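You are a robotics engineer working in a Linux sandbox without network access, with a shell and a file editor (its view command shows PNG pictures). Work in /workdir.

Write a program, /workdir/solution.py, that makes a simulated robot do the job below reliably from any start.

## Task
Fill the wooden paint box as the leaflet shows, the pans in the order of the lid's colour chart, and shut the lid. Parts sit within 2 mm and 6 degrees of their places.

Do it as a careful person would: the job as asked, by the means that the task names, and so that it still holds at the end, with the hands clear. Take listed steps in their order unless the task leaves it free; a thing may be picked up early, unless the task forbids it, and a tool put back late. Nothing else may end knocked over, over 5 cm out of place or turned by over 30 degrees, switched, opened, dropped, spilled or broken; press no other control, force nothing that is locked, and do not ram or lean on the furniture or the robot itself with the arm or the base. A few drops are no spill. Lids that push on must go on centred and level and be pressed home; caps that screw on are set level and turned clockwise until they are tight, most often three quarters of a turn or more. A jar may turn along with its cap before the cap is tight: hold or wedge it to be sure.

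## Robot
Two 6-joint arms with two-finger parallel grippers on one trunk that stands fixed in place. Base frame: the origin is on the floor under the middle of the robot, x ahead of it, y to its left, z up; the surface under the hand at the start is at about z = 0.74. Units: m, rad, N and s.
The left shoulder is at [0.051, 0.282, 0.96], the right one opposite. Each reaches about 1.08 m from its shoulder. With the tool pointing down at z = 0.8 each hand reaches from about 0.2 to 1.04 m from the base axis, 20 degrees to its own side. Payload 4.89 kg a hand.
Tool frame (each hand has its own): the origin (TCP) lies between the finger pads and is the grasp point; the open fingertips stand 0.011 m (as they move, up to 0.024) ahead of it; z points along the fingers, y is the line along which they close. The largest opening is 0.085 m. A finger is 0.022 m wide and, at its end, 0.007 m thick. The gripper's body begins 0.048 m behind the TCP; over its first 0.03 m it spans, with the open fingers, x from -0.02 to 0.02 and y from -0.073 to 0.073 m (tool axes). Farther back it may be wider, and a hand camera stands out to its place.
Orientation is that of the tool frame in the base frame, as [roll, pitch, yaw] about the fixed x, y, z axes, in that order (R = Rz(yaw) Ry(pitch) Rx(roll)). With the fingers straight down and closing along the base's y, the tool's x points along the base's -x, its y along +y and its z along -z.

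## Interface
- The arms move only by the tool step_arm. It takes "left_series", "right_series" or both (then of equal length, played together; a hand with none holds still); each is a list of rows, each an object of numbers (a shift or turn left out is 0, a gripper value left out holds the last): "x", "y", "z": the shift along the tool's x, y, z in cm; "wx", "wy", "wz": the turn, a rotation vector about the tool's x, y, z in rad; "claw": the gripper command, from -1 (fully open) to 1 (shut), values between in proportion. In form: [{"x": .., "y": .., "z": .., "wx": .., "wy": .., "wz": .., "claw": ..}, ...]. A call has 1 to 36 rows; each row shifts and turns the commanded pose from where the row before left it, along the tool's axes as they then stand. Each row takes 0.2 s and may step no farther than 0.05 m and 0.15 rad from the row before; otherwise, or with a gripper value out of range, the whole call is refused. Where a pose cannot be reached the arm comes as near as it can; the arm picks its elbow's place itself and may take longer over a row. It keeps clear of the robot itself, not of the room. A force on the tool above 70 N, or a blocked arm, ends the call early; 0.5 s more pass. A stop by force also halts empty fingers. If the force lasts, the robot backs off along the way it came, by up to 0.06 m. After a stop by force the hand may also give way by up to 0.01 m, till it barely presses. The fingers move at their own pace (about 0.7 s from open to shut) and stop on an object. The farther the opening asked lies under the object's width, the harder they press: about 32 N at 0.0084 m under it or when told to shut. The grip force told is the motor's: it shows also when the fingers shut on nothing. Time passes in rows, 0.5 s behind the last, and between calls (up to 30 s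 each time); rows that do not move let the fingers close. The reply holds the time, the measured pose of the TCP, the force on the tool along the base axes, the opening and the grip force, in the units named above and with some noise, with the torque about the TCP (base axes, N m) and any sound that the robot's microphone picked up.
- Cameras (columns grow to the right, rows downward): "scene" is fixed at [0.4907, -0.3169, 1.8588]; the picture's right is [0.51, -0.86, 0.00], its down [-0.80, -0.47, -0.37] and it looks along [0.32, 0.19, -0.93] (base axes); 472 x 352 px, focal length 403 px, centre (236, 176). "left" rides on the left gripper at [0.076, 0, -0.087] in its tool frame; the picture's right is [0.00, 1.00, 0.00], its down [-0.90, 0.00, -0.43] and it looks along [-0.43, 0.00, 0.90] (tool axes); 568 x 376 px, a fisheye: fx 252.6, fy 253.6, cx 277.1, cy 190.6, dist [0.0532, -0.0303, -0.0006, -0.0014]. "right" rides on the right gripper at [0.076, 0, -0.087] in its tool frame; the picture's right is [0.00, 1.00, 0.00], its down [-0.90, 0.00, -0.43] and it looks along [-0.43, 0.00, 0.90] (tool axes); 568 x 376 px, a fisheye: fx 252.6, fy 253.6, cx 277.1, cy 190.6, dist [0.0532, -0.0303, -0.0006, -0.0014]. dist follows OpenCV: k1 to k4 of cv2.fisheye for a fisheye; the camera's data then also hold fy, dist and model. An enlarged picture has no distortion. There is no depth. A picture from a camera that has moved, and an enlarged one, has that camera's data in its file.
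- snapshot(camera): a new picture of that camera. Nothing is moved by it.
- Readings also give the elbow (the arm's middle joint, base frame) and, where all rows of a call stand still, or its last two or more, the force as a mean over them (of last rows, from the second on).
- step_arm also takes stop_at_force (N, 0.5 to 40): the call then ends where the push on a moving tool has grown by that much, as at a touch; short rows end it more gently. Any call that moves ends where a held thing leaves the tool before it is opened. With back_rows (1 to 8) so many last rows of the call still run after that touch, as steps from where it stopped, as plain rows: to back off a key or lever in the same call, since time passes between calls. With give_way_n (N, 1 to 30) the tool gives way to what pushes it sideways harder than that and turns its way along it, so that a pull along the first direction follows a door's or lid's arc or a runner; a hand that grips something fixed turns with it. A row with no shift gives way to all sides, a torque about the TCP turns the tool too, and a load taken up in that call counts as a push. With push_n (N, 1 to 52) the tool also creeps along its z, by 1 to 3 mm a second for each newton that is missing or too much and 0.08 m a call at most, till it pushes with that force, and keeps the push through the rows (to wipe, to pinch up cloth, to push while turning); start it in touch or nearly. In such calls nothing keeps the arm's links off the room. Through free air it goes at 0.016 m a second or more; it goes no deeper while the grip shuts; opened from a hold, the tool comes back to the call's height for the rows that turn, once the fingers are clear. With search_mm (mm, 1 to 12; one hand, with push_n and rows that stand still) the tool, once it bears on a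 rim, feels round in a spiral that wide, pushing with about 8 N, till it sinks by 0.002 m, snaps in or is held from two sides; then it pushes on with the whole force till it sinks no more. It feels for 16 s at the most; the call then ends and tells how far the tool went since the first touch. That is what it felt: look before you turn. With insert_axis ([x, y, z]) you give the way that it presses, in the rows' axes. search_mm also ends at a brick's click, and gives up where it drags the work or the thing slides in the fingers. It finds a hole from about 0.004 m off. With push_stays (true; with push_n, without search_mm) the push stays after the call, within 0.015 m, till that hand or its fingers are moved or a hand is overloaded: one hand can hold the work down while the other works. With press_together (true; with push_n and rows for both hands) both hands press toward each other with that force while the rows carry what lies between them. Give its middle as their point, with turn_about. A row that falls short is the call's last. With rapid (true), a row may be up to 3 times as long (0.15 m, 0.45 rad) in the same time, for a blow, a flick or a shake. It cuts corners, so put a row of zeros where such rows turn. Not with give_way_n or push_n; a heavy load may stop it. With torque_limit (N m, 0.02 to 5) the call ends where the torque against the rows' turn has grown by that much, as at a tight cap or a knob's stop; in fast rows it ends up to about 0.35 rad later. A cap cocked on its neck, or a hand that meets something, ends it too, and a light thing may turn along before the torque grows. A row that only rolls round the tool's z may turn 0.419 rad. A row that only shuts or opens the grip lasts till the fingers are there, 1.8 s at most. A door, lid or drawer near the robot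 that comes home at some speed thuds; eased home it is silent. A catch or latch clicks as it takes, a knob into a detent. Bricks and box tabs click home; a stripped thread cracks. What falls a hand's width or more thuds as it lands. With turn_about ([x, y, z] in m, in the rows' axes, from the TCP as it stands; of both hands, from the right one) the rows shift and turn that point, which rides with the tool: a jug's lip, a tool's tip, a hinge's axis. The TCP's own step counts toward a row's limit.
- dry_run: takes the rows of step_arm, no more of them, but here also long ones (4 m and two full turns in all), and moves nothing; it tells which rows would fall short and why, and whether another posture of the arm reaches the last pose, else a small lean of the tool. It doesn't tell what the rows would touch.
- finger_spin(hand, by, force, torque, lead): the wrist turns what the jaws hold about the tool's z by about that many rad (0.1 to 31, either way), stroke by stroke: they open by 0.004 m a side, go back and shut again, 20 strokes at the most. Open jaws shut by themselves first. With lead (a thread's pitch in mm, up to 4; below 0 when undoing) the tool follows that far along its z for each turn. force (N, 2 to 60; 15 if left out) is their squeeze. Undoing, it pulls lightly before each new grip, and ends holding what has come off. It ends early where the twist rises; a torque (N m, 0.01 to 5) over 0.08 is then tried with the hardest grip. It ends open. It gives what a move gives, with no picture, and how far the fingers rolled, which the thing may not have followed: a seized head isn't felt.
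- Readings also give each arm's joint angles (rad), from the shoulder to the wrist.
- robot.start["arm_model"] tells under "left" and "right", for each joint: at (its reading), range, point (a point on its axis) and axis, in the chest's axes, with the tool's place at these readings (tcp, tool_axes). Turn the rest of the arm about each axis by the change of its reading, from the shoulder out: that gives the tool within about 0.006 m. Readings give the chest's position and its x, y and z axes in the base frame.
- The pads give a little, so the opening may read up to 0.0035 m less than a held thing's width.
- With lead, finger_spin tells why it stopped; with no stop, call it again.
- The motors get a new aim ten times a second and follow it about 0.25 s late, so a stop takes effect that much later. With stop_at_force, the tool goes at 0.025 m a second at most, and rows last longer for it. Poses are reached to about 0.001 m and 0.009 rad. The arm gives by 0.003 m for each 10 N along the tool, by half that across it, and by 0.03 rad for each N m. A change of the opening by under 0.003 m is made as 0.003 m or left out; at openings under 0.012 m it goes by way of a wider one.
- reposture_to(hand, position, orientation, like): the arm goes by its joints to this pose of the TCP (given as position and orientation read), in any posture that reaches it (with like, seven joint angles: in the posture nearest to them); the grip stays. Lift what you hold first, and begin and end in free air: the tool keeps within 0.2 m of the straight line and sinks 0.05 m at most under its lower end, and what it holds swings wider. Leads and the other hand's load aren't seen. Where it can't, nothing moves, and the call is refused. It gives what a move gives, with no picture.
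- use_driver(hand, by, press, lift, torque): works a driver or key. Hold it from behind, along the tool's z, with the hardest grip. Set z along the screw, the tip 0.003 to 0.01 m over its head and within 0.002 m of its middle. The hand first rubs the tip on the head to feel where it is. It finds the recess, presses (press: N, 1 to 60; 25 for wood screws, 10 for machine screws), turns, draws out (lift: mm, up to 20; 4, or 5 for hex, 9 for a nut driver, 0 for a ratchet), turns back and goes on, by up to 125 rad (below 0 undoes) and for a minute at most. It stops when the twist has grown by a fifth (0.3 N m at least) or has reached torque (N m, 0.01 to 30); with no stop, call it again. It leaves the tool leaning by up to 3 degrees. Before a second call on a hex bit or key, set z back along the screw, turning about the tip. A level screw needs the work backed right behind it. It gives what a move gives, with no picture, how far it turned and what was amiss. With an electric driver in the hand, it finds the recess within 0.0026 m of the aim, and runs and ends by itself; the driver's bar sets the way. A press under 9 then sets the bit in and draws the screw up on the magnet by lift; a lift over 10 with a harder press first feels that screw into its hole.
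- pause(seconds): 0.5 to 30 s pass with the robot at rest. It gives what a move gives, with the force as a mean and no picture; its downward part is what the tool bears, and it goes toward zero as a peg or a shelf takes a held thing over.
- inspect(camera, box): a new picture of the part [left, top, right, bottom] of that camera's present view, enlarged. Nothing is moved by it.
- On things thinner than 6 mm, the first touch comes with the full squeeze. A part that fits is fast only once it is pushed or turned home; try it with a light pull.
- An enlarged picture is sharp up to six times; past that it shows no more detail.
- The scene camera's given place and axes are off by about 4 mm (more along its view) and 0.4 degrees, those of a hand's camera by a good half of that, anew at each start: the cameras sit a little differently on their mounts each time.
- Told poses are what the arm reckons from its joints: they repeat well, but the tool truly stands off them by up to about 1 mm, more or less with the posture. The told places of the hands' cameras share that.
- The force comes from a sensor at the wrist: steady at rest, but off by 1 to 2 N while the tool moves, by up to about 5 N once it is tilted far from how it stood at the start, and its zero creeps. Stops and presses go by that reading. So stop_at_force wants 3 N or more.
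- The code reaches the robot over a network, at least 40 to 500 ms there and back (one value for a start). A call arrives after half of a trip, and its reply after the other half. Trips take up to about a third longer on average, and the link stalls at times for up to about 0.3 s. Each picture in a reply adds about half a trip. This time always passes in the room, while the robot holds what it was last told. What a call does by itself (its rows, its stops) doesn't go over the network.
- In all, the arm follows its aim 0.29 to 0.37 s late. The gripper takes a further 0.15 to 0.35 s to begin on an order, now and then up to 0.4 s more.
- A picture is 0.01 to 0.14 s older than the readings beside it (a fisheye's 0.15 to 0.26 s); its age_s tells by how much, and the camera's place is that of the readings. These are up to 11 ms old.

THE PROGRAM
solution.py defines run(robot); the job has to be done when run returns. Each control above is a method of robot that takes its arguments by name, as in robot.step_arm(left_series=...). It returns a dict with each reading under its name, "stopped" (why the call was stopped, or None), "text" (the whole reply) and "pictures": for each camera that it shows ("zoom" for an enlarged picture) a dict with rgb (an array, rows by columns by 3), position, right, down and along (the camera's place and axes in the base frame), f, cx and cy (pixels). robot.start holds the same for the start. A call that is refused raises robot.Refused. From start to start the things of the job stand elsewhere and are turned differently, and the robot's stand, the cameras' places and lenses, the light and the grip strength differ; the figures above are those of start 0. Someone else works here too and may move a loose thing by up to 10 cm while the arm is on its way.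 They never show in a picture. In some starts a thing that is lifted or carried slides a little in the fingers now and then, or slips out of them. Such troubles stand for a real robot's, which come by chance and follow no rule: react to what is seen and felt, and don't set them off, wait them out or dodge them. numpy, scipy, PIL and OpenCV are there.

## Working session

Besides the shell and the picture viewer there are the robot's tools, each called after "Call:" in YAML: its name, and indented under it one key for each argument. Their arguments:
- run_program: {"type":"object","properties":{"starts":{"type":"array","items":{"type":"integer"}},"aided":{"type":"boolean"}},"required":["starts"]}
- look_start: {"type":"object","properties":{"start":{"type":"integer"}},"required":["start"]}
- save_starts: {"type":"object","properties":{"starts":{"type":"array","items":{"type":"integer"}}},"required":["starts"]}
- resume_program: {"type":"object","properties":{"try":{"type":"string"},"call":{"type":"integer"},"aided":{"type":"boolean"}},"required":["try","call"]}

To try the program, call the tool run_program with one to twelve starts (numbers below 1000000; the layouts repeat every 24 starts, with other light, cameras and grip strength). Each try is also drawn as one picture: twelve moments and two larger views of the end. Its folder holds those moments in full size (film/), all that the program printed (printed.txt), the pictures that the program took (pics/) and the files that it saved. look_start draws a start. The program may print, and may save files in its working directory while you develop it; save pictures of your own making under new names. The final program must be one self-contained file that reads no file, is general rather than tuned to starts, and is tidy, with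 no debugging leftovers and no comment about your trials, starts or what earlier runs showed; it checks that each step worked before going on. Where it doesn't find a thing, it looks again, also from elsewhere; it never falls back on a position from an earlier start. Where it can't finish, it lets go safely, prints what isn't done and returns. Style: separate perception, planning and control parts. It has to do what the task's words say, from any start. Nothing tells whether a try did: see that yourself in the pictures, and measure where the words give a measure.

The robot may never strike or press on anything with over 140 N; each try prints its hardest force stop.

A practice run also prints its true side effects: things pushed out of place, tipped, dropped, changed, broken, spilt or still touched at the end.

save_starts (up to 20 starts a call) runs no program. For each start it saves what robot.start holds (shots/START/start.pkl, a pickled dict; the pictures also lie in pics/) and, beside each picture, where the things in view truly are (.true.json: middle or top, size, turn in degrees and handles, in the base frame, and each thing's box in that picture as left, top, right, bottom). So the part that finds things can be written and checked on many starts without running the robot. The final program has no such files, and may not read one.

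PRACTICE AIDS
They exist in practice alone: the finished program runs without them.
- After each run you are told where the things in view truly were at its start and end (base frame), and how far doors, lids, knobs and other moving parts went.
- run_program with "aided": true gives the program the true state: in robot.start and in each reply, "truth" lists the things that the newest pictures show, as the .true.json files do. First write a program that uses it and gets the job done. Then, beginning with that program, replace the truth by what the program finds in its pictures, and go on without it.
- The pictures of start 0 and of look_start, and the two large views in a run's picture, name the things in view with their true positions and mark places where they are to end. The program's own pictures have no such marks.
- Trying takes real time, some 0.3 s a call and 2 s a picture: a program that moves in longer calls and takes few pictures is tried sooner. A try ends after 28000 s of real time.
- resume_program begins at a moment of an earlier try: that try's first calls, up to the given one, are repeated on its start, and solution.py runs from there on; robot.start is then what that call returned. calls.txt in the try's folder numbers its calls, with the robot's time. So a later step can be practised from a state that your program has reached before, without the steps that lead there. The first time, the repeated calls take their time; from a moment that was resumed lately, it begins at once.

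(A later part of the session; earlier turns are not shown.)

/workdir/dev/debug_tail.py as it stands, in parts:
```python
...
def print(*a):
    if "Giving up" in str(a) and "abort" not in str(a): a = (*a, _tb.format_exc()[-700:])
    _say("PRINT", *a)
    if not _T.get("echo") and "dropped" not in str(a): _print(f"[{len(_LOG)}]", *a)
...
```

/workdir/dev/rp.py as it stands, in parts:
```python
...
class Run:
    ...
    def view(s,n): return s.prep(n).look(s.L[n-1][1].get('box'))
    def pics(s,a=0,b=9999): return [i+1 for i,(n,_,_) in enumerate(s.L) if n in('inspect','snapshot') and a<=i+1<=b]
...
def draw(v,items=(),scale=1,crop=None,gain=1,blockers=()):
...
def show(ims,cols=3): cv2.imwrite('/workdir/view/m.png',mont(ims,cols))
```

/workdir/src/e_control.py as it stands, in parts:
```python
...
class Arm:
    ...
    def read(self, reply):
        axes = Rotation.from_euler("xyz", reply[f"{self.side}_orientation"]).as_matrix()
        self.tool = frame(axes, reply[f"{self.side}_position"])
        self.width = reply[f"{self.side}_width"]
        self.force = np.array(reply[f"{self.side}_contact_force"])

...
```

```bash
cd /workdir && sed -n 400,720p src/c_perception.py; cat dev/rp.py
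```

```text
def find_leaflet(views):
    """The pose at which the sheet's border stands out best in all the views; None if it doesn't."""
    group, = leaflet_outline(None)
    points, darker = group.points[::4], group.darker[::4]

    def best_of(xs, ys, angles, gap):
        origins = np.array([(x, y, TABLE) for x in xs for y in ys])
        choices = []
        for angle in angles:
            spin = turn(angle * Z)
            border = origins[:, None] + apply(spin, points)
            total, count = 0, 20
            for view in views:
                inner, outer = (view.sample(view.channels["light"], border + s * gap * apply(spin, darker))
                                for s in (-1, 1))
                seen = view.frames(border) & (np.minimum(inner, outer) > 45)
                total += (np.tanh((inner - outer) / 25) * seen).sum(axis=1)
                count += seen.sum(axis=1)
            best = (total / count).argmax()
            choices.append(((total / count)[best], *origins[best, :2], angle))
        return max(choices)

    _, x, y, angle = best_of(np.arange(0.8, 1.15, 0.015), np.arange(-0.7, 0.5, 0.02),
                             np.arange(-20, 21, 5) * DEG, 0.012)
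    near = np.arange(-0.02, 0.021, 0.004)
    score, x, y, angle = best_of(x + near, y + near, angle + np.arange(-4, 5) * DEG, 0.005)
    return shift(x, y, TABLE) @ turn(angle * Z) if score > 0.3 else None


def find_box(views, cover, least_support=0.6):
    """The pose of the open box, anywhere in the views; None if it doesn't show."""
    fits, slack = [], level_slack(0.01, 3 * DEG)
    for view in views:
        plan = Plan(view, footprint(view, BOX_TOP), 0.4, 2.5 * MM)
        rivals = [fit([view], box_outline, guess, slack, 4 * MM, [block.moved(guess) for block in cover])
                  for _, guess in plan.matches(box_outline(None), 2 * np.pi, 0.08, 4)]
        best = max(rivals, key=lambda found: found.support * (found.shown > 0.15), default=None)
        if best and best.support > least_support and best.shown > 0.3:
            fits.append((best.support * best.shown / view.pixel_size(place(best.pose)), best.pose))
    return max(fits, key=lambda entry: entry[0])[1] if fits else None


def fit_box(views, world, blockers=()):
    """The exact pose of the box near where it is known to stand; None if it isn't there."""
    contents = [placed(OUTLINES[part.kind], part.seat) for part in world.parts if part.seated and part.kind is PAN]
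    blockers = [*blockers, world.lid_block(), *(block.grown(-MM) for block in world.part_blocks())]

    def outline(eye):
        return [group for each in (box_outline, *contents) for group in each(eye)]

    slack = 5 * MM, 5 * MM, 0.5 * MM, 0.1 * DEG, 0.1 * DEG, 2 * DEG
    found = max((fit(views, outline, world.box, slack, reach, blockers) for reach in (2 * MM, 6 * MM)),
                key=lambda found: found.support)
    return found.pose if found.support > 0.55 else None


def lid_angle(view, box, expected):
    """How far the lid stands open; None if it doesn't show.

    The box has the outline of a shut lid, so of angles that fit alike the wider one counts.
    The expected angle tells the lid's edge from the seam that runs close beside it.
    """
    def opening(found):
        return -turn_vector(inverse(hinge) @ found.pose)[0]

    hinge = box @ shift(y=BOX.half[1])
    fits = [fit([view], lid_outline, hinge @ turn(-angle * DEG * X), (MM, MM, 0, 5 * DEG, 0, 0.5 * DEG), 7 * MM)
            for angle in range(0, 131, 5)]
    best = max(fits, key=lambda found: found.support * min(found.shown / 0.3, 1) + 0.2 * opening(found))
    alike = [opening(found) for found in fits
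             if abs(opening(found) - opening(best)) < 6 * DEG and found.support > max(best.support - 0.15, 0.5)]
    return min(alike, key=lambda angle: abs(angle - expected), default=None)


def chart_colours(views, box, angle):
    """The colour of each spot of the lid's chart, lit so that the card is white; NaN where none is seen."""
    lid = lid_pose(box, angle)
    colours, sharpness = np.full((len(PAN_WELLS), 3), np.nan), np.zeros(len(PAN_WELLS))
    for i, (x, y) in enumerate(PAN_WELLS):
        spot = apply(lid @ shift(x, -y, CHART_DEPTH), patch(5 * MM, 9 * MM))
        card = apply(lid @ shift(x, -0.017, CHART_DEPTH), patch(8 * MM, 4 * MM))
        for view in views:
            facing = unit(spot[12] - view.eye) @ lid[:3, 2]
            detail = facing / view.pixel_size(spot[12])
            if facing > 0.4 and detail > sharpness[i] and view.sees(np.vstack([spot, card])).all():
                colours[i], sharpness[i] = view.colour(spot) * 235 / (view.colour(card).mean() + 1), detail
    return colours


def paint_distances(colour):
    """How unlike each of the paints a colour is; its lightness counts for little."""
    def features(rgb):
        rgb = np.asarray(rgb, float) + 4
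        return np.r_[rgb / rgb.sum(), 0.12 * np.log(rgb.max())]
    return np.array([length(features(colour) - features(paint)) for paint in PAINTS.values()])


def read_chart(views, box, angle):
    """The names of the pans in the order of the wells; None if the chart can't be read."""
    colours = chart_colours(views, box, angle)
    if np.isnan(colours).any():
        return None
    distances = np.array([paint_distances(colour) for colour in colours])
    spots, paints = linear_sum_assignment(distances)
    return [PAN_NAMES[i] for i in paints] if distances[spots, paints].mean() < 0.12 else None


# --- The parts ---

Sighting = namedtuple("Sighting", "name kind pose quality")


def colour_at(views, pose, points):
    points = apply(pose, points)
    return max(views, key=lambda view: view.frames(points).sum()).colour(points)


def border(kind, outward, z):
    sides = rectangle_sides(kind.size[0] / 2 + outward, kind.size[1] / 2 + outward)
    return np.vstack([line(a, b, out)[0] for a, b, out in sides]) + z * Z


def pan_colours(views, pose):
    """The colours that show where a pan at this pose has its paint and its rim."""
    top = PAN.size[2] / 2
    return [colour_at(views, pose, points) for points in (patch(7 * MM, 12 * MM, top), border(PAN, -0.7 * MM, top))]


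def bare_wood(middle, rim):
    """Tells an empty well from a pan: it is brown, and has no light rim."""
    return middle[0] > middle[1] > 1.1 * middle[2] and rim.min() < 1.5 * middle.min()


def identify(views, kind, pose):
    """The name of the part that shows at this pose; None if it doesn't look like one of its kind."""
    colour = functools.partial(colour_at, views, pose)
    half_x, half_y, top = np.array(kind.size) / 2
    ground = colour(border(kind, 0.012, 0))
    if kind is PAN:
        middle, rim = pan_colours(views, pose)
        paint = middle * 215 / max(rim.max(), 1.8 * ground.min(), 1)
        distances, grey = paint_distances(paint), paint.max() > 72 and paint.min() > 0.75 * paint.max()
        rimmed = rim.min() > max(0.45 * rim.max(), 0.7 * ground.min()) and not bare_wood(middle, rim)
        if distances.min() < 0.16 and rimmed and not grey:
            return PAN_NAMES[distances.argmin()]
    elif kind is WAX or kind.righted:
        face = colour(patch(0.7 * half_x, 0.6 * half_y, top))
        if face.min() > 0.75 * face.max() and face.min() > 1.3 * ground.min():
            return kind.name
    elif kind is CUP:
        inside = colour(patch(13 * MM, 13 * MM, top))
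        if inside.min() > 0.65 * inside.max() and inside.max() > 0.45 * ground.max():
            return kind.name
    else:
        handle, ferrule, hair = (colour((patch(along, across, 3) + x * X) * MM)
                                 for x, along, across in ((0, 25, 5), (46, 8, 3.5), (67, 4, 2)))
        if hair[0] > 1.6 * hair[2] and ferrule.min() > 1.3 * handle.min() and handle[0] < 1.3 * handle[2] + 6:
            return kind.name
    return None


def has_own_colour(views, part, pose):
    """Tells a pan or the wax block, whose outlines are much like their wells', from what else may show there."""
    if part.kind is not PAN:
        return part.kind is not WAX or identify(views, WAX, pose) is not None
    middle, rim = pan_colours(views, pose)
    distances = paint_distances(middle * 215 / max(rim.max(), 1))
    return distances[PAN_NAMES.index(part.name)] < distances.min() + 0.06 and not bare_wood(middle, rim)


def matches_on(view, kind, floor, radius, blockers, most):
    """The scores and poses of what looks like a part of this kind standing on a plane."""
    groups = OUTLINES[kind](10 * Z)[:3 if kind is BRUSH else 1]
    rise = groups[0].points[:, 2].mean()
    cell = np.clip(view.pixel_size(place(floor)), MM, 1.5 * MM) * (1.7 if kind is BRUSH else 1)
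    plan = Plan(view, floor @ shift(z=kind.size[2] / 2 + rise), radius + kind.size[0] / 2, cell, blockers)
    return [(score, pose @ shift(z=-rise)) for score, pose in plan.matches(groups, kind.period, 0.3, most)]


def sightings_at(views, kind, guesses, blockers, least_support):
    """The parts of a kind that show near these poses."""
    slack = level_slack(4 * MM, 8 * DEG * (kind is not CUP))
    for guess in guesses:
        if lies_flat(kind, guess):
            found = fit(views, OUTLINES[kind], guess, slack, 2.5 * MM, blockers)
        else:
            found = fit_raised(views, kind, guess, slack, 2.5 * MM, blockers)
        name = identify(views, kind, found.pose) if found.support > least_support and found.shown > 0.4 else None
        if name:
            quality = found.support ** 2 * found.shown / (views[0].pixel_size(place(found.pose)) + MM)
            yield Sighting(name, kind, found.pose, quality)


def find_parts(view, world):
    """The parts that a view shows standing on the table. The shiny cup matches poorly but fits well."""
    floor, radius, blockers = footprint(view, TABLE), min(0.3, 1.1 * (view.eye[2] - TABLE)), world.blockers()
    for kind in KINDS:
        least_score, least_support = (0.5, 0.75) if kind is CUP else (0.79, 0.45)
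        matches = matches_on(view, kind, floor, radius, blockers, 14 if kind is PAN else 8)
        guesses = [pose for score, pose in matches if score > least_score]
        yield from sightings_at([view], kind, guesses, blockers, least_support)


def find_again(views, world, part):
    """The exact pose of a part that lies about where it was; None if it doesn't."""
    kind, blockers = part.kind, world.tall_blocks()
    floor = part.pose @ shift(z=-kind.size[2] / 2)
    guesses = [pose for view in views for _, pose in matches_on(view, kind, floor, 0.035, blockers, 5)]
    for sighting in distinct(sightings_at(views, kind, [part.pose] + guesses, blockers, 0.55)):
        if sighting.name in (part.name, kind.name):
            return nearest_alike(kind, sighting.pose, part.pose)
    return None


def may_be(view, world, part, kind, pose):
    """Tells whether what shows at this pose may be the part, lying in this way, and is no other known part."""
    return (0 < place(pose)[2] - TABLE < 0.055
            and all(block.distance(place(pose)) > 3 * MM for block in world.part_blocks(part))
            and identify([view], kind, pose) in (part.name, kind.name))


def guesses_for(view, world, part, kind, floor, radius):
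    """The scores and poses of what may be the part, lying in this way on a plane."""
    return [(score, pose) for score, pose in matches_on(view, kind, floor, radius, world.tall_blocks(), 12)
            if may_be(view, world, part, kind, pose)]


def likely_places(view, world, part):
    """Places at which a view may show the part, tipped over or lying on the box."""
    found = []
    for kind, height in itertools.product(part.ways_to_lie(), (TABLE, BOX_TOP)):
        guesses = guesses_for(view, world, part, kind, footprint(view, height), 0.2)
        found += [Sighting(None, kind, pose, score) for score, pose in guesses if score > 0.79]
    return [place(sighting.pose) for sighting in distinct(found)]


def fit_fallen(views, world, part, near, kind, tilts):
    """The best fit of the part as of this kind, at any height and about so tilted, in views from several sides."""
    guesses, fits = [], []
    for view, lean, height in itertools.product(views, tilts, (-0.015, 0, 0.015, 0.03, 0.045)):
        floor = shift(*near[:2], TABLE) @ turn(lean) @ shift(z=height)
        if unit(view.eye - place(floor)) @ floor[:3, 2] > 0.6:
            guesses += guesses_for(view, world, part, kind, floor, 0.07)
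    blockers = world.tall_blocks() + [block.grown(-MM) for block in world.part_blocks(part)]
    for _, guess in sorted(guesses, key=lambda guess: -guess[0] - 0.05 * is_level(guess[1]))[:40]:
        facing = [view for view in views if unit(view.eye - place(guess)) @ guess[:3, 2] > 0.3]
        tilt = 0 if is_level(guess) else 20 * DEG
        slack = 8 * MM, 8 * MM, 8 * MM, tilt * (kind is not BRUSH), tilt, 12 * DEG * (kind is not CUP)
        if len(facing) > 1:
            found = fit_raised(facing, kind, guess, slack, 5 * MM, blockers)
            if (found.shown > 0.5 and part_block(kind, found.pose).corners()[:, 2].min() > TABLE - 5 * MM
                    and any(may_be(view, world, part, kind, found.pose) for view in facing)):
                fits.append(found)
    return max(fits, key=lambda found: found.support + 0.04 * is_level(found.pose), default=Fit(None, 0, 0))


def paint_toward_x(views, kind, pose):
    """The pose of a tipped part, turned so that its paint, if that is on one of its sides, is toward x."""
    both = pose, pose @ turn(np.pi * Z)
    view, shown = max(itertools.product(views, (0, 1)),
                      key=lambda choice: unit(choice[0].eye - place(pose)) @ both[choice[1]][:3, 0])
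    side = view.colour(apply(both[shown] @ turn(np.pi / 2 * Y), patch(6 * MM, 8 * MM, kind.size[0] / 2)))
    top = view.colour(apply(pose, patch(4 * MM, 8 * MM, kind.size[2] / 2)))
    return both[shown if side.min() ** 2 < 0.12 * side.max() * top.min() else 1 - shown]


def find_fallen(views, world, part, near):
    """A sighting of the part near a place, however it lies; None if it doesn't show."""
    best, askew = None, leans(8) if part.kind is BRUSH else leans(15, 30, 45)
    for tilts, kind in itertools.product((leans(), askew), part.ways_to_lie()):
        found = fit_fallen(views, world, part, near, kind, tilts)
        if found.support > max(best.quality if best else 0, 0.85 if kind.righted else 0.6):
            pose = paint_toward_x(views, kind, found.pose) if kind.righted else found.pose
            best = Sighting(part.name, kind, settled(kind, pose), found.support)
        if found.support > 0.95:
            break
    return best


def distinct(sightings):
    """The best sighting of each part and at each place."""
    kept = []
    for sighting in sorted(sightings, key=lambda sighting: -sighting.quality):
        if all(sighting.name != other.name and length(place(sighting.pose) - place(other.pose)) > 0.018
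               for other in kept):
            kept.append(sighting)
    return kept


def fit_held(views, kind, expected):
    """The pose in the tool's frame of the held part, which may have slid down; None if it doesn't show.

    Few edges tell where the brush lies lengthwise, so for that these views and the expected pose count alike.
    """
    def fit_from(slide):
        found = fit(bare, OUTLINES[kind], tool @ expected @ shift(z=-slide), slack, 2.5 * MM)
        return found._replace(support=found.support - 10 * slide)

    bare, tool = [view.without_hand() for view in views], views[0].tool
    slack = 0.1 * MM, 0.1 * MM, 3 * MM, 0, 0.5 * DEG, 2 * DEG * (kind is not CUP)
    best = max(map(fit_from, (0, 3 * MM, 6 * MM)), key=lambda found: found.support)
    pose = best.pose
    if kind is BRUSH:
        free = fit(bare, brush_outline, pose, (3 * MM, *slack[1:]), 2.5 * MM).pose
        pose = shift(*place(free - pose) / 2) @ pose
    return inverse(tool) @ pose if best.support > 0.4 else None


def fit_seated(views, world, box, part):
    """The pose in the box's frame of a part that lies level in or near its well; None if it doesn't show so."""
    blockers = [world.lid_block(), *(block.grown(-MM) for block in world.part_blocks(part))]
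    slack = level_slack(3 * MM, 3 * MM / max(part.kind.size) * (part.kind is not CUP))
    found = fit(views, upper_outline(part.kind), box @ part.seat, slack, 2.5 * MM, blockers)
    return inverse(box) @ found.pose if found.support > 0.55 and has_own_colour(views, part, found.pose) else None


def overlooked(view, world, cells):
    """Those of the places on the table at which the view wouldn't show a part well."""
    around = cells[:, None] + 0.018 * np.array([X, -X, Y, -Y])
    shown = view.sees(around, world.tall_blocks()).all(axis=1)
    return cells[~(shown & (view.pixel_size(cells) < 1.8 * MM) & (unit(view.eye - cells)[:, 2] > 0.55))]
"""Offline helpers: load a run's views, replay a run."""
import pickle,glob,os,sys,time
from PIL import Image
for _f in sorted(glob.glob('/workdir/src/*.py')): exec(compile(open(_f).read(),_f,'exec'))
np.set_printoptions(precision=3,suppress=True,linewidth=200)
sys.path.insert(0,'/workdir/dev');from mont import mont
def load(run):
    run=glob.glob(f'/workdir/runs/{run}')[0]
    L=pickle.load(open(run+'/log.pkl','rb'));F=sorted(f for f in glob.glob(run+'/pics/*.png') if '/000_' not in f);k=0
    for n,a,r in L:
        for c,p in r['pictures'].items():
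            if n=='start': p['file']=f'{run}/pics/000_{c}.png'
            else: p['file']=F[k] if k<len(F) else None;k+=1
    return L
def filled(r):
    return dict(r,pictures={c:dict(p,rgb=np.array(Image.open(p['file']).convert('RGB'))) for c,p in r['pictures'].items()})
class Fake:
    Refused=ValueError
    def __init__(s,L): s.L=L;s.i=1;s.start=filled(L[0][2])
    def __getattr__(s,name):
        def call(**k):
            n,a,r=s.L[s.i];s.i+=1
            assert n==name and set(a)==set(k),('diverged',s.i,n,name,list(a),list(k))
            return filled(r)
        return call
class Run:
    def __init__(s,name):
        s.L=load(name);s.f=Fake(s.L);s.arms={h:Arm(s.f,h) for h in SIDES};s.trace=open(glob.glob(f'/workdir/runs/{name}')[0]+'/trace.txt').read().split('\n')
        for i,(n,a,r) in enumerate(s.L):
            if n=='inspect' and a['box']==Arm.FINGERS: s.prep(i+1).calibrate()
    def prep(s,n):
        a=s.L[n-1][1];arm=s.arms[a['camera']]
        arm.read([r for m,_,r in s.L[:n] if m in('step_arm','start')][-1]);s.f.i=n-1;return arm
    def view(s,n): return s.prep(n).look(s.L[n-1][1].get('box'))
    def pics(s,a=0,b=9999): return [i+1 for i,(n,_,_) in enumerate(s.L) if n in('inspect','snapshot') and a<=i+1<=b]
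    def world(s,n):
        import re
        box=None;seated=set()
        for l in s.trace:
            m=re.match(r'\[(\d+) ',l)
            if not m or int(m[1])>n: continue
            q=re.search(r'(?:fit_box).* (\S+),(\S+),(\S+)@(\S+)$',l)
            if box is None and not q: q=re.search(r"find_box (\S+),(\S+),(\S+)@(\S+)$",l)
            if q: box=shift(*(float(q[i])*MM for i in(1,2,3)))@turn(float(q[4])*DEG*Z)
            q=re.search(r'(?:sits_well|fit_seated) (.*) True',l)
            if q: seated.add(q[1])
        W=World(.45,1.25,-.8,shift(1.3,-.9,TABLE),box)
        for nm,k,w in [(c+' pan',PAN,w) for c,w in zip(PAINTS,PAN_WELLS)]+[(k.name,k,w) for k,w in OTHER_WELLS.items()]:
            W.parts.append(Part(nm,k,shift(*w,k.size[2]/2-k.well_depth),None,None,nm in seated))
        return W
def six(p): return "(%s | %s)" % (" ".join(f"{v:.1f}" for v in place(p) / MM), " ".join(f"{v:.1f}" for v in turn_vector(p) / DEG))
def draw(v,items=(),scale=1,crop=None,gain=1,blockers=()):
    im=cv2.resize(np.clip(v.rgb*gain,0,255).astype(np.uint8)[...,::-1],None,fx=scale,fy=scale,interpolation=cv2.INTER_CUBIC)
    for outline,pose in items:
        tol=max(.45*MM,1.4*v.pixel_size(place(pose)))
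        for g in outline(apply(inverse(pose),v.eye)):
            P,A,O=find_edges(v,pose,g,1.5*tol,blockers)
            for p,o in zip(v.project(apply(pose,P)),O):
                cv2.circle(im,tuple(np.round((p+.5)*scale-.5).astype(int).tolist()),1,(0,255,0) if abs(o)<tol else (0,0,255),-1)
    if crop is not None:
        c=(v.project(crop[0])*scale).astype(int);w,h=crop[1:];x=max(0,min(c[0]-w//2,im.shape[1]-w));y=max(0,min(c[1]-h//2,im.shape[0]-h));im=im[y:y+h,x:x+w]
    return im
def show(ims,cols=3): cv2.imwrite('/workdir/view/m.png',mont(ims,cols))
```

```bash
cd /workdir && export OMP_NUM_THREADS=1 OPENBLAS_NUM_THREADS=1 && cat > /tmp/a.py <<'E'
exec(open('/workdir/dev/rp.py').read())
R=Run('031_start2022')
print([l for l in R.trace if l.startswith(('[15','[16'))])
ims=[]
for n in R.pics(160,190):
    if R.L[n-1][1]['camera']=='scene':
        ims.append(cv2.resize(cv2.imread(list(R.L[n-1][2]['pictures'].values())[0]['file']),(500,376)))
    else:
        v=R.view(n);ims.append(cv2.resize(draw(v),(500,376)))
    print(n,R.L[n-1][1])
show(ims[:9],3)
print(R.L[164][2]['text'][:1500])
E
python /tmp/a.py
```

```text
['[150 284s] fit_box sup 0.96 0.96 (0.4 0.5 -1.6 | 0.0 -0.0 0.1) 734.4,-62.0,760.4@152.5', '[150 284s] fit_held sup 0.97 0.97 max 0.97 (-0.1 -0.0 -0.0 | 0.0 -0.0 -0.1)', '[152 289s] RELEASE off (1.2 -0.0 0.3 | -0.1 -0.1 -0.5) w 38.0 F [0.5 0.  1.5]', '[155 292s] fit_box sup 0.97 0.97 (0.2 -0.1 -1.6 | 0.0 -0.1 0.0) 734.6,-62.0,760.4@152.5', '[155 292s] fit_seated blue pan True sup 1.00 (0.1 0.1 0.0 | -0.0 0.0 0.4)', '[158 301s] find_box 738.8,-58.4,762.0@152.5', '[159 301s] distinct teal pan 732.4,-367.4,748.0@59.9 q773', '[159 301s] PICK teal pan right tilt 0 w38 o50 ', '[164 309s] find_box 738.8,-58.4,762.0@152.5', '[164 309s] PRINT fake teal pan (62.0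 0.0 0.0 | 0.0 0.0 0.0)', '[165 314s] heard: click', '[166 314s] fit_box sup 0.04 0.03 None', '[166 314s] SEARCH_BOX PRINT', '[168 317s] find_box False']
164 {'camera': 'scene', 'box': [170, 115, 333, 265]}
166 {'camera': 'right', 'box': [170, 80, 390, 300]}
168 {'camera': 'right'}
170 {'camera': 'right'}
172 {'camera': 'right'}
179 {'camera': 'right'}
181 {'camera': 'right'}
183 {'camera': 'right'}
185 {'camera': 'right'}
187 {'camera': 'right'}
189 {'camera': 'right'}
t: 314.4
left_position: [0.4011, 0.4209, 0.9977]
left_orientation: [-3.14, 0.0, 3.136]
left_contact_force: [-0.1, 0.3, 0.3]
left_mean force: [-0.1, 0.35, 0.31]
left_wrist_torque: [-0.02, -0.03, 0.0]
left_width: 0.046
left_grasp_force: 0.1
left_joint angles: [-0.408, -0.391, 0.0, 2.253, 1.862, 1.567, -0.414]
left_elbow: [-0.086, 0.349, 1.3529]
right_position: [0.7413, -0.0489, 0.8155]
right_orientation: [-3.14, 0.002, 2.656]
right_contact_force: [0.2, -0.7, -0.2]
right_mean force: [0.26, -0.56, -0.26]
right_wrist_torque: [0.1, 0.02, 0.0]
right_width: 0.038
right_grasp_force: 21.5
right_joint angles: [0.326, 0.846, 0.0, 1.215, 2.059, 1.573, 0.812]
right_elbow: [0.3591, -0.311, 1.2421]
right joints allow a turn about the tool's z of: [2.094, -3.84]
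chest position: [-0.0, 0.0, 0.9601]
chest axes: [[1.0, 0.0, 0.0], [0.0, 1.0, 0.0], [0.0, 0.0, 1.0]]
heard: click
```

View /workdir/view/m.png

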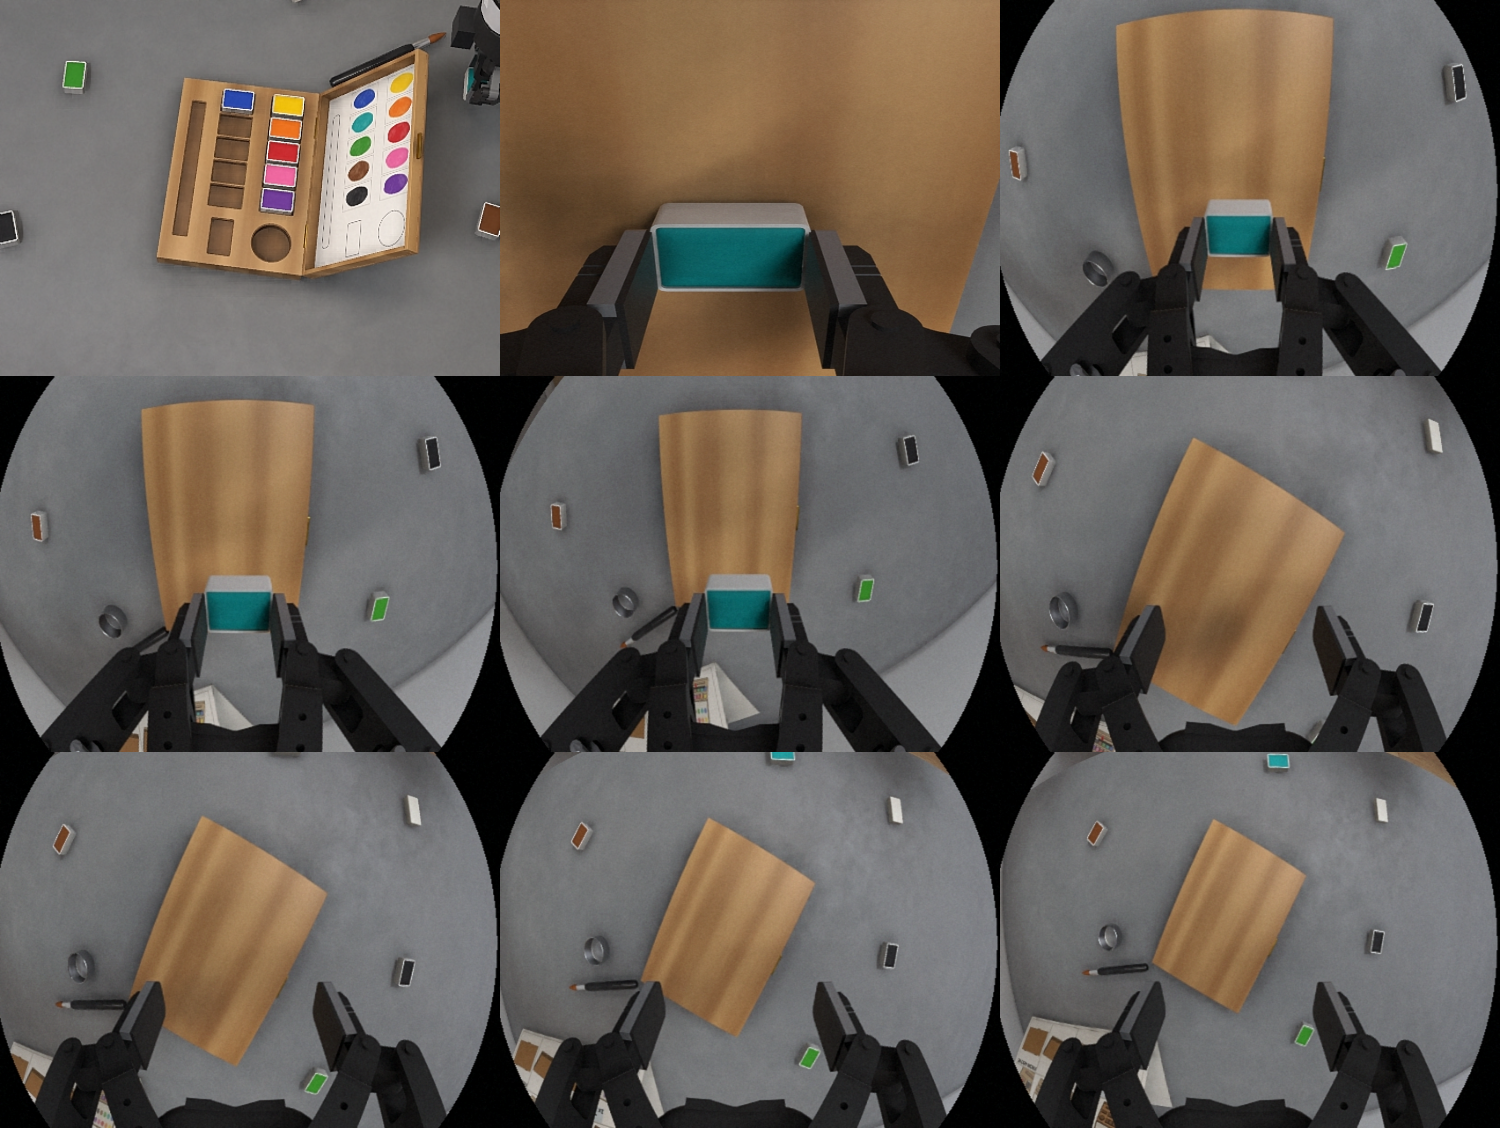

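```bash
cd /workdir && sed -n 1,300p src/d_planning.py
```

```text
# ----------------------------------------------------------------------------
# Planning
# ----------------------------------------------------------------------------

# --- The arms ---

UPPER_ARM, FOREARM, WRIST_ASIDE, WRIST_AHEAD, WRIST_TO_TCP = 0.425, 0.392, 0.134, 0.1, 0.242
LEAST_BEND, MOST_BEND, MOST_ROLL = 0.2, 2.65, 2.95

# bend: the elbow's angle; roll: the last joint's; links: the middles of balls that cover forearm and wrist.
Posture = namedtuple("Posture", "reached bend roll links")
LINK_RADIUS = 0.047


def shoulder(side):
    return np.array([0.06, 0.42 * SIDES[side], 0.96])


def parked(side):
    return shift(0.4, 0.42 * SIDES[side], 1.0) @ DOWN


def outward(side, point):
    """The level direction from an arm's base to a point."""
    return unit((point - shoulder(side)) * [1, 1, 0])


def posture(side, tools):
    """How an arm stands, elbow up and wrist outward, at each of the tool's poses."""
    pointing = tools[:, :3, 2]
    wrist = place(tools) - WRIST_TO_TCP * pointing
    x, y, _ = (wrist - shoulder(side)).T
    bearing = np.arctan2(y, x) + SIDES[side] * np.arcsin(np.minimum(WRIST_ASIDE / np.hypot(x, y), 1))
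    leftward = np.column_stack([-np.sin(bearing), np.cos(bearing), 0 * bearing])
    ahead = unit(np.cross(pointing, leftward))
    aside = SIDES[side] * leftward
    corner = wrist - WRIST_AHEAD * ahead
    end = corner + WRIST_ASIDE * aside
    span = length(end - shoulder(side))
    bend = np.arccos(np.clip((span ** 2 - UPPER_ARM ** 2 - FOREARM ** 2) / (2 * UPPER_ARM * FOREARM), -1, 1))
    rise = np.arctan2(FOREARM * np.sin(bend), UPPER_ARM + FOREARM * np.cos(bend))[:, None]
    straight = unit(end - shoulder(side))
    elbow = shoulder(side) + UPPER_ARM * (np.cos(rise) * straight + np.sin(rise) * np.cross(straight, leftward))
    roll = np.arctan2((tools[:, :3, 1] * ahead).sum(axis=1), -(tools[:, :3, 0] * ahead).sum(axis=1))
    rods = [(elbow, end, 12), (end + 0.025 * aside, corner, 6), (corner - 0.025 * ahead, wrist, 5),
            (wrist - 0.02 * pointing, wrist + 0.07 * pointing, 4)]
    links = np.concatenate([np.linspace(a, b, count, axis=1) for a, b, count in rods], axis=1)
    return Posture((bend > LEAST_BEND) & (bend < MOST_BEND) & (np.abs(roll) < MOST_ROLL), bend, roll, links)


def stance(side, tool):
    """A tool's pose as place, spin about the vertical and lean; these interpolate within the joints' limits."""
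    pointing = tool[:3, 2]
    lean = unit(np.cross(-Z, pointing)) * np.arccos(np.clip(-pointing[2], -1, 1))
    x, y, _ = outward(side, place(tool))
    straight = np.arctan2(y, x) + 0.2 * SIDES[side]
    spin = straight + wrap(heading(turn(-lean) @ tool @ DOWN) - straight)
    if abs(spin - straight) > 2 and (spin - straight) * posture(side, tool[None]).roll[0] > 0:
        spin -= np.sign(spin - straight) * 2 * np.pi
    return np.r_[place(tool), spin, lean[:2]]


def tools_at(stances):
    leans = Rotation.from_rotvec(np.column_stack([stances[:, 4:], np.zeros(len(stances))]))
    tools = np.tile(np.eye(4), (len(stances), 1, 1))
    tools[:, :3, :3] = (leans * Rotation.from_rotvec(stances[:, 3:4] * Z)).as_matrix() @ DOWN[:3, :3]
    tools[:, :3, 3] = stances[:, :3]
    return tools


def between(start, end, step, turn_step):
    """The tool's poses after the first stance up to the second, no farther apart than the steps."""
    way = end - start
    count = int(max(length(way[:3]) / step, (abs(way[3]) + length(way[4:])) / turn_step)) + 1
    return tools_at(np.linspace(start, end, count + 1)[1:])


def surface_points(block, spacing):
    """Points along the edges of a block."""
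    steps = [np.linspace(-1, 1, int(2 * half / spacing) + 2) for half in block.half]
    grid = np.array(list(itertools.product(*steps)))
    return apply(block.pose, grid[(np.abs(grid) == 1).sum(axis=1) >= 2] * block.half)


@functools.lru_cache(maxsize=None)
def hand_points(millimetres):
    return np.vstack([surface_points(block, 9 * MM if place(block.pose)[2] > -0.015 else 25 * MM)
                      for block in hand_blocks(millimetres * MM)])


# --- Free space ---

class Space:
    """The room that one arm has while the other one is parked."""

    FAR = 0.04
    LOW_GAP, TALL_GAP = 1.5 * MM, 4 * MM
    LOW_TRANSIT, TALL_TRANSIT = 12 * MM, 22 * MM

    def __init__(self, world, side, without=None, lid=True):
        self.side, self.box, self.front = side, world.box, world.front
        other = -SIDES[side]
        self.low = world.part_blocks(without) + [
            BOX.moved(shift(z=-MM) @ world.box), Block.spanning((0, 2), (-2, 2), (0, TABLE - MM))]
        self.tall = world.tall_blocks()[0 if lid else 1:] + [
            Block.spanning((world.back - 0.01, 3), (-2, 2), (0, 2)),
            Block.spanning((0, 2), (-2, world.right + 0.01), (0, 2)),
            Block.spanning((-0.2, 0.47), (0.33 * other, 0.62 * other), (0.96, 1.4))]

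    def gaps(self, tools, width, load=None):
        """The arm's posture, and the least distance from low and from tall things, at each pose."""
        arm = posture(self.side, tools)
        points = hand_points(round(width / MM))
        if load is not None:
            points = np.vstack([points, surface_points(load, 12 * MM)])
        cloud = points @ tools[:, :3, :3].transpose(0, 2, 1) + place(tools)[:, None]

        def nearest(blocks):
            gap = np.full(len(tools), self.FAR)
            for block in blocks:
                extent = np.abs(block.pose[:3, :3]) @ block.half + self.FAR
                close = np.nonzero(block.distance(place(tools)) < 0.19)[0]
                rows, columns = np.nonzero((np.abs(cloud[close] - place(block.pose)) < extent).all(axis=-1))
                np.minimum.at(gap, close[rows], block.distance(cloud[close[rows], columns]))
            return gap

        links = [block.distance(arm.links) for block in self.tall] + [arm.links[..., 2] - BOX_TOP]
        return arm, nearest(self.low), np.minimum(nearest(self.tall), np.min(links, axis=(0, 2)) - LINK_RADIUS)

    def cost(self, tools, width, load=None):
        """How awkward these poses are for the arm; infinite if it can't take them all."""
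        tools = np.array(tools)
        if not posture(self.side, tools).reached.all():
            return np.inf
        arm, low, tall = self.gaps(tools, width, load)
        if low.min() < self.LOW_GAP or tall.min() < self.TALL_GAP:
            return np.inf
        return 25 * max(0.6 - arm.bend.min(), 0) ** 2 + 80 * max(0.02 - tall.min(), 0) + 0.1 * np.abs(arm.roll).max()

    def just_allows(self, tools, width):
        """Tells whether the arm can take these poses, if with less room to spare than a plan leaves."""
        arm, low, tall = self.gaps(np.array(tools), width)
        return arm.bend.min() > LEAST_BEND / 2 and low.min() > -0.5 * MM and tall.min() > MM

    def waypoints(self, start, goal):
        """Stances that a route may pass: round the box, and near and above both of its ends."""
        ends = np.array([start, goal])
        places = [apply(self.box, [x, y, 0]) for x in (-0.24, 0, 0.24) for y in (-0.14, -0.02, 0.13, 0.31)]
        places += [end[:3] - back * outward(self.side, end[:3]) for end in ends for back in (0, 0.12, 0.25)]
        places = np.unique([(max(x, self.front + inset), y, 0) for x, y, _ in places for inset in (0.04, 0.09)], axis=0)
        found = [start, goal]
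        for end, tool in zip(ends, tools_at(ends)):
            found += [end + np.r_[move, 0, 0, 0] for move in (0.03 * Z, -0.05 * tool[:3, 2], -0.12 * tool[:3, 2])]
            found += [end + np.r_[s * 0.07 * self.box[:3, i], 0, 0, 0] for i in (0, 1) for s in (-1, 1)]
        for point, height in itertools.product(places, (0.83, 1.0)):
            share = length(point[:2] - start[:2]) / (length(point[:2] - ends[:, :2]).sum() + 1e-9)
            away = np.cross(outward(self.side, point), Z)[:2]
            for spin in {round(start[3] + part * (goal[3] - start[3]), 1) for part in (share, round(share))}:
                options = np.array([np.r_[point[:2], height, spin, lean * away] for lean in (0, 0.25, 0.5)])
                found += list(options[posture(self.side, tools_at(options)).bend > 0.55][:1])
        return np.array(found)

    def route(self, start, goal, width, load=None):
        """The poses of a clear way from start to goal, a narrow one if need be; None if there is none."""
        return self.route_with(1.0, start, goal, width, load) or self.route_with(0.45, start, goal, width, load)

    def route_with(self, share, start, goal, width, load):
        """A way that leaves this share of the usual room. A load keeps low, and away from the table's edge."""
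        nodes = self.waypoints(stance(self.side, start), stance(self.side, goal))
        _, low_ends, tall_ends = self.gaps(np.array([start, goal]), width, load)

        def roomy(tools):
            arm, low, tall = self.gaps(tools, width, load)
            ease = 0.15 * length(place(tools)[:, None] - np.array([place(start), place(goal)])) - 2 * MM
            return ((arm.bend > 0.8 * LEAST_BEND) & (arm.bend < MOST_BEND) & (np.abs(arm.roll) < MOST_ROLL + 0.05)
                    & (low >= np.minimum((low_ends + ease).min(axis=1), share * self.LOW_TRANSIT))
                    & (tall >= np.minimum((tall_ends + ease).min(axis=1), share * self.TALL_TRANSIT)))

        def joined(one, other):
            return all(roomy(between(nodes[one], nodes[other], step, 9 * step)).all() for step in (0.06, 0.015))

        nodes = np.vstack([nodes[:2], nodes[2:][roomy(tools_at(nodes[2:]))]])
        apart = nodes[:, None] - nodes
        costs = length(apart[..., :3]) + 0.03 * length(apart[..., 3:]) + 0.01
        if load is not None:
            brink = np.interp(nodes[:, 0] - self.front, (0.02, 0.04, 0.09), (TABLE, 0.1, 0))
            fall = np.maximum(nodes[:, 2] - 0.85, 0) + brink
            costs *= 1 + 12 * np.maximum(fall[:, None], fall)
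        came_from, queue = {}, [(0.0, 0.0, 0, 0)]
        while queue and 1 not in came_from:
            _, spent, node, parent = heapq.heappop(queue)
            if node in came_from or node and not joined(parent, node):
                continue
            came_from[node] = parent
            for other in set(range(len(nodes))) - set(came_from):
                total = spent + costs[node, other]
                heapq.heappush(queue, (total + costs[other, 1], total, other, node))
        if 1 not in came_from:
            return None
        poses, node = [], 1
        while node:
            leg = list(between(nodes[came_from[node]], nodes[node], 0.04 if load is None else 0.025, 0.14))
            poses, node = leg + leg[-1:] + poses, came_from[node]
        return poses


# --- Grasps ---

PAD_CORNER, PAD_FLAT = 5 * MM, 6 * MM
STAND_OFF, HOVER, MOST_DROP = 0.045, 0.014, 0.003

# tool: its pose in the part's frame; width: the part's between the pads; opening: the fingers' on the way in;
# righting: whether the part is given a quarter turn before it is put down.
Grasp = namedtuple("Grasp", "tool width opening cost righting", defaults=[False])
# spot: where on the table the part is put down for a new grasp; None if it goes into its well.
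Transfer = namedtuple("Transfer", "side grasp seat spot cost")


class Hold(namedtuple("Hold", "part grasp pose eye tool")):
    """A part in the fingers: its pose as it was seen from the eye, and the tool's as they shut on it."""

    def in_hand(self, rise=0.0):
        """The part's pose in the tool's frame, if things show to this arm so much higher than they are."""
        sight = self.eye - place(self.pose)
        off = inverse(self.tool) @ shift(*sight * rise / sight[2]) @ self.pose @ self.grasp.tool
        return shift(*place(off) * [1, 0, 1]) @ turn(turn_vector(off) * Y) @ inverse(self.grasp.tool)


def make_grasp(kind, spin, tilt, depth, play, cost=0.0):
    """A grasp from above; the tool is spun about the part's z and tilted about the line between the pads."""
    long, wide, high = kind.size
    width = wide if kind is CUP else wide * abs(np.cos(spin)) + long * abs(np.sin(spin))
    pivot = high / 2 - depth + PAD_CORNER + PAD_FLAT * abs(np.sin(tilt))
    tool = shift(z=pivot) @ turn(spin * Z) @ turn(-tilt * Y) @ DOWN @ shift(z=PAD_CORNER - tip_reach(width))
    return Grasp(tool, width, width + 2 * play, cost + (tilt / (18 * DEG)) ** 2)


def holds(kind, depth):
    """How deep the fingers go, with how much play, and at what cost: the usual way and those for tight places."""
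    return [(depth, 6 * MM, 0), (depth, 3 * MM, 1.2), (8.5 * MM if kind is BRUSH else 5.5 * MM, 3 * MM, 4)]


@functools.lru_cache(maxsize=None)
def seating_grasps(kind):
    """The grasps with which a part goes into its well, the handiest first."""
    spins = range(0, 360, 15 if kind is CUP else 180)
    return sorted((make_grasp(kind, spin * DEG, tilt * DEG, *hold) for spin in spins for tilt in range(-35, 36, 5)
                   for hold in holds(kind, kind.grip_depth)), key=lambda grasp: grasp.cost)


@functools.lru_cache(maxsize=None)
def fetching_grasps(kind):
    """The grasps with which a part can be fetched out of an awkward place, the handiest first."""
    grasps = []
    for spin in range(0, 360, {BRUSH: 180, CUP: 15}.get(kind, 5)):
        skew = 0 if kind is CUP else abs(wrap(spin, 90))
        tilts = (0, 10, 20, 30, 38, 45, 50) if spin % 15 == 0 else (45, 50)
        grasps += [make_grasp(kind, spin * DEG, tilt * DEG, depth, play, cost + 3 * (skew > 0) + skew / 10)
                   for tilt in {*tilts, *np.negative(tilts)} for depth, play, cost in holds(kind, 11 * MM)]
    return sorted(grasps, key=lambda grasp: grasp.cost)


@functools.lru_cache(maxsize=None)
def righting_grasps(kind):
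    """The grasps that take a tipped part slantwise over the edge between its top and the side that is to be up."""
    grasps = []
    slants = [(0, -45), (0, -50), (0, -55), (180, 45), (180, 40), (180, 35)]
    for (spin, tilt), (depth, play, cost) in itertools.product(slants, holds(kind, 12 * MM)[:2]):
        grasp = make_grasp(kind, spin * DEG, tilt * DEG, depth, play)
        aside = kind.size[0] / 2 - 11 * MM + PAD_CORNER + PAD_FLAT * np.cos(tilt * DEG)
        cost += abs(abs(tilt) - 45) / 20
        grasps.append(grasp._replace(tool=shift(aside) @ grasp.tool, cost=cost, righting=True))
    return sorted(grasps, key=lambda grasp: grasp.cost)


def as_put_down(kind, grasp):
    """The kind that a part so held is of when it is put down, and the grasp in its frame then."""
    if not grasp.righting:
        return kind, grasp
    return kind.righted, grasp._replace(tool=inverse(righted_frame(kind)) @ grasp.tool, righting=False)


def approach(tool):
    """The poses on the way in to a grasp, from where the hand looks at the part."""
    return [tool @ shift(z=-back) for back in np.linspace(STAND_OFF, 0, 4)]


def lift(tool, kind, pose):
    """The poses on the way out with a part; out of a well it goes straight up."""
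    up = shift(z=kind.well_depth + 0.012 if place(pose)[2] > BOX_TOP - 0.005 else 0.004) @ tool
    return [up @ shift(z=-back) for back in np.linspace(0, 0.04, 3)]


def descent(tool, height):
    """The poses on the way down to where a part of this height may be let go."""
    return [shift(z=up) @ tool for up in np.linspace(height + HOVER, MOST_DROP, 3)]


def pick_cost(space, kind, pose, grasp):
```

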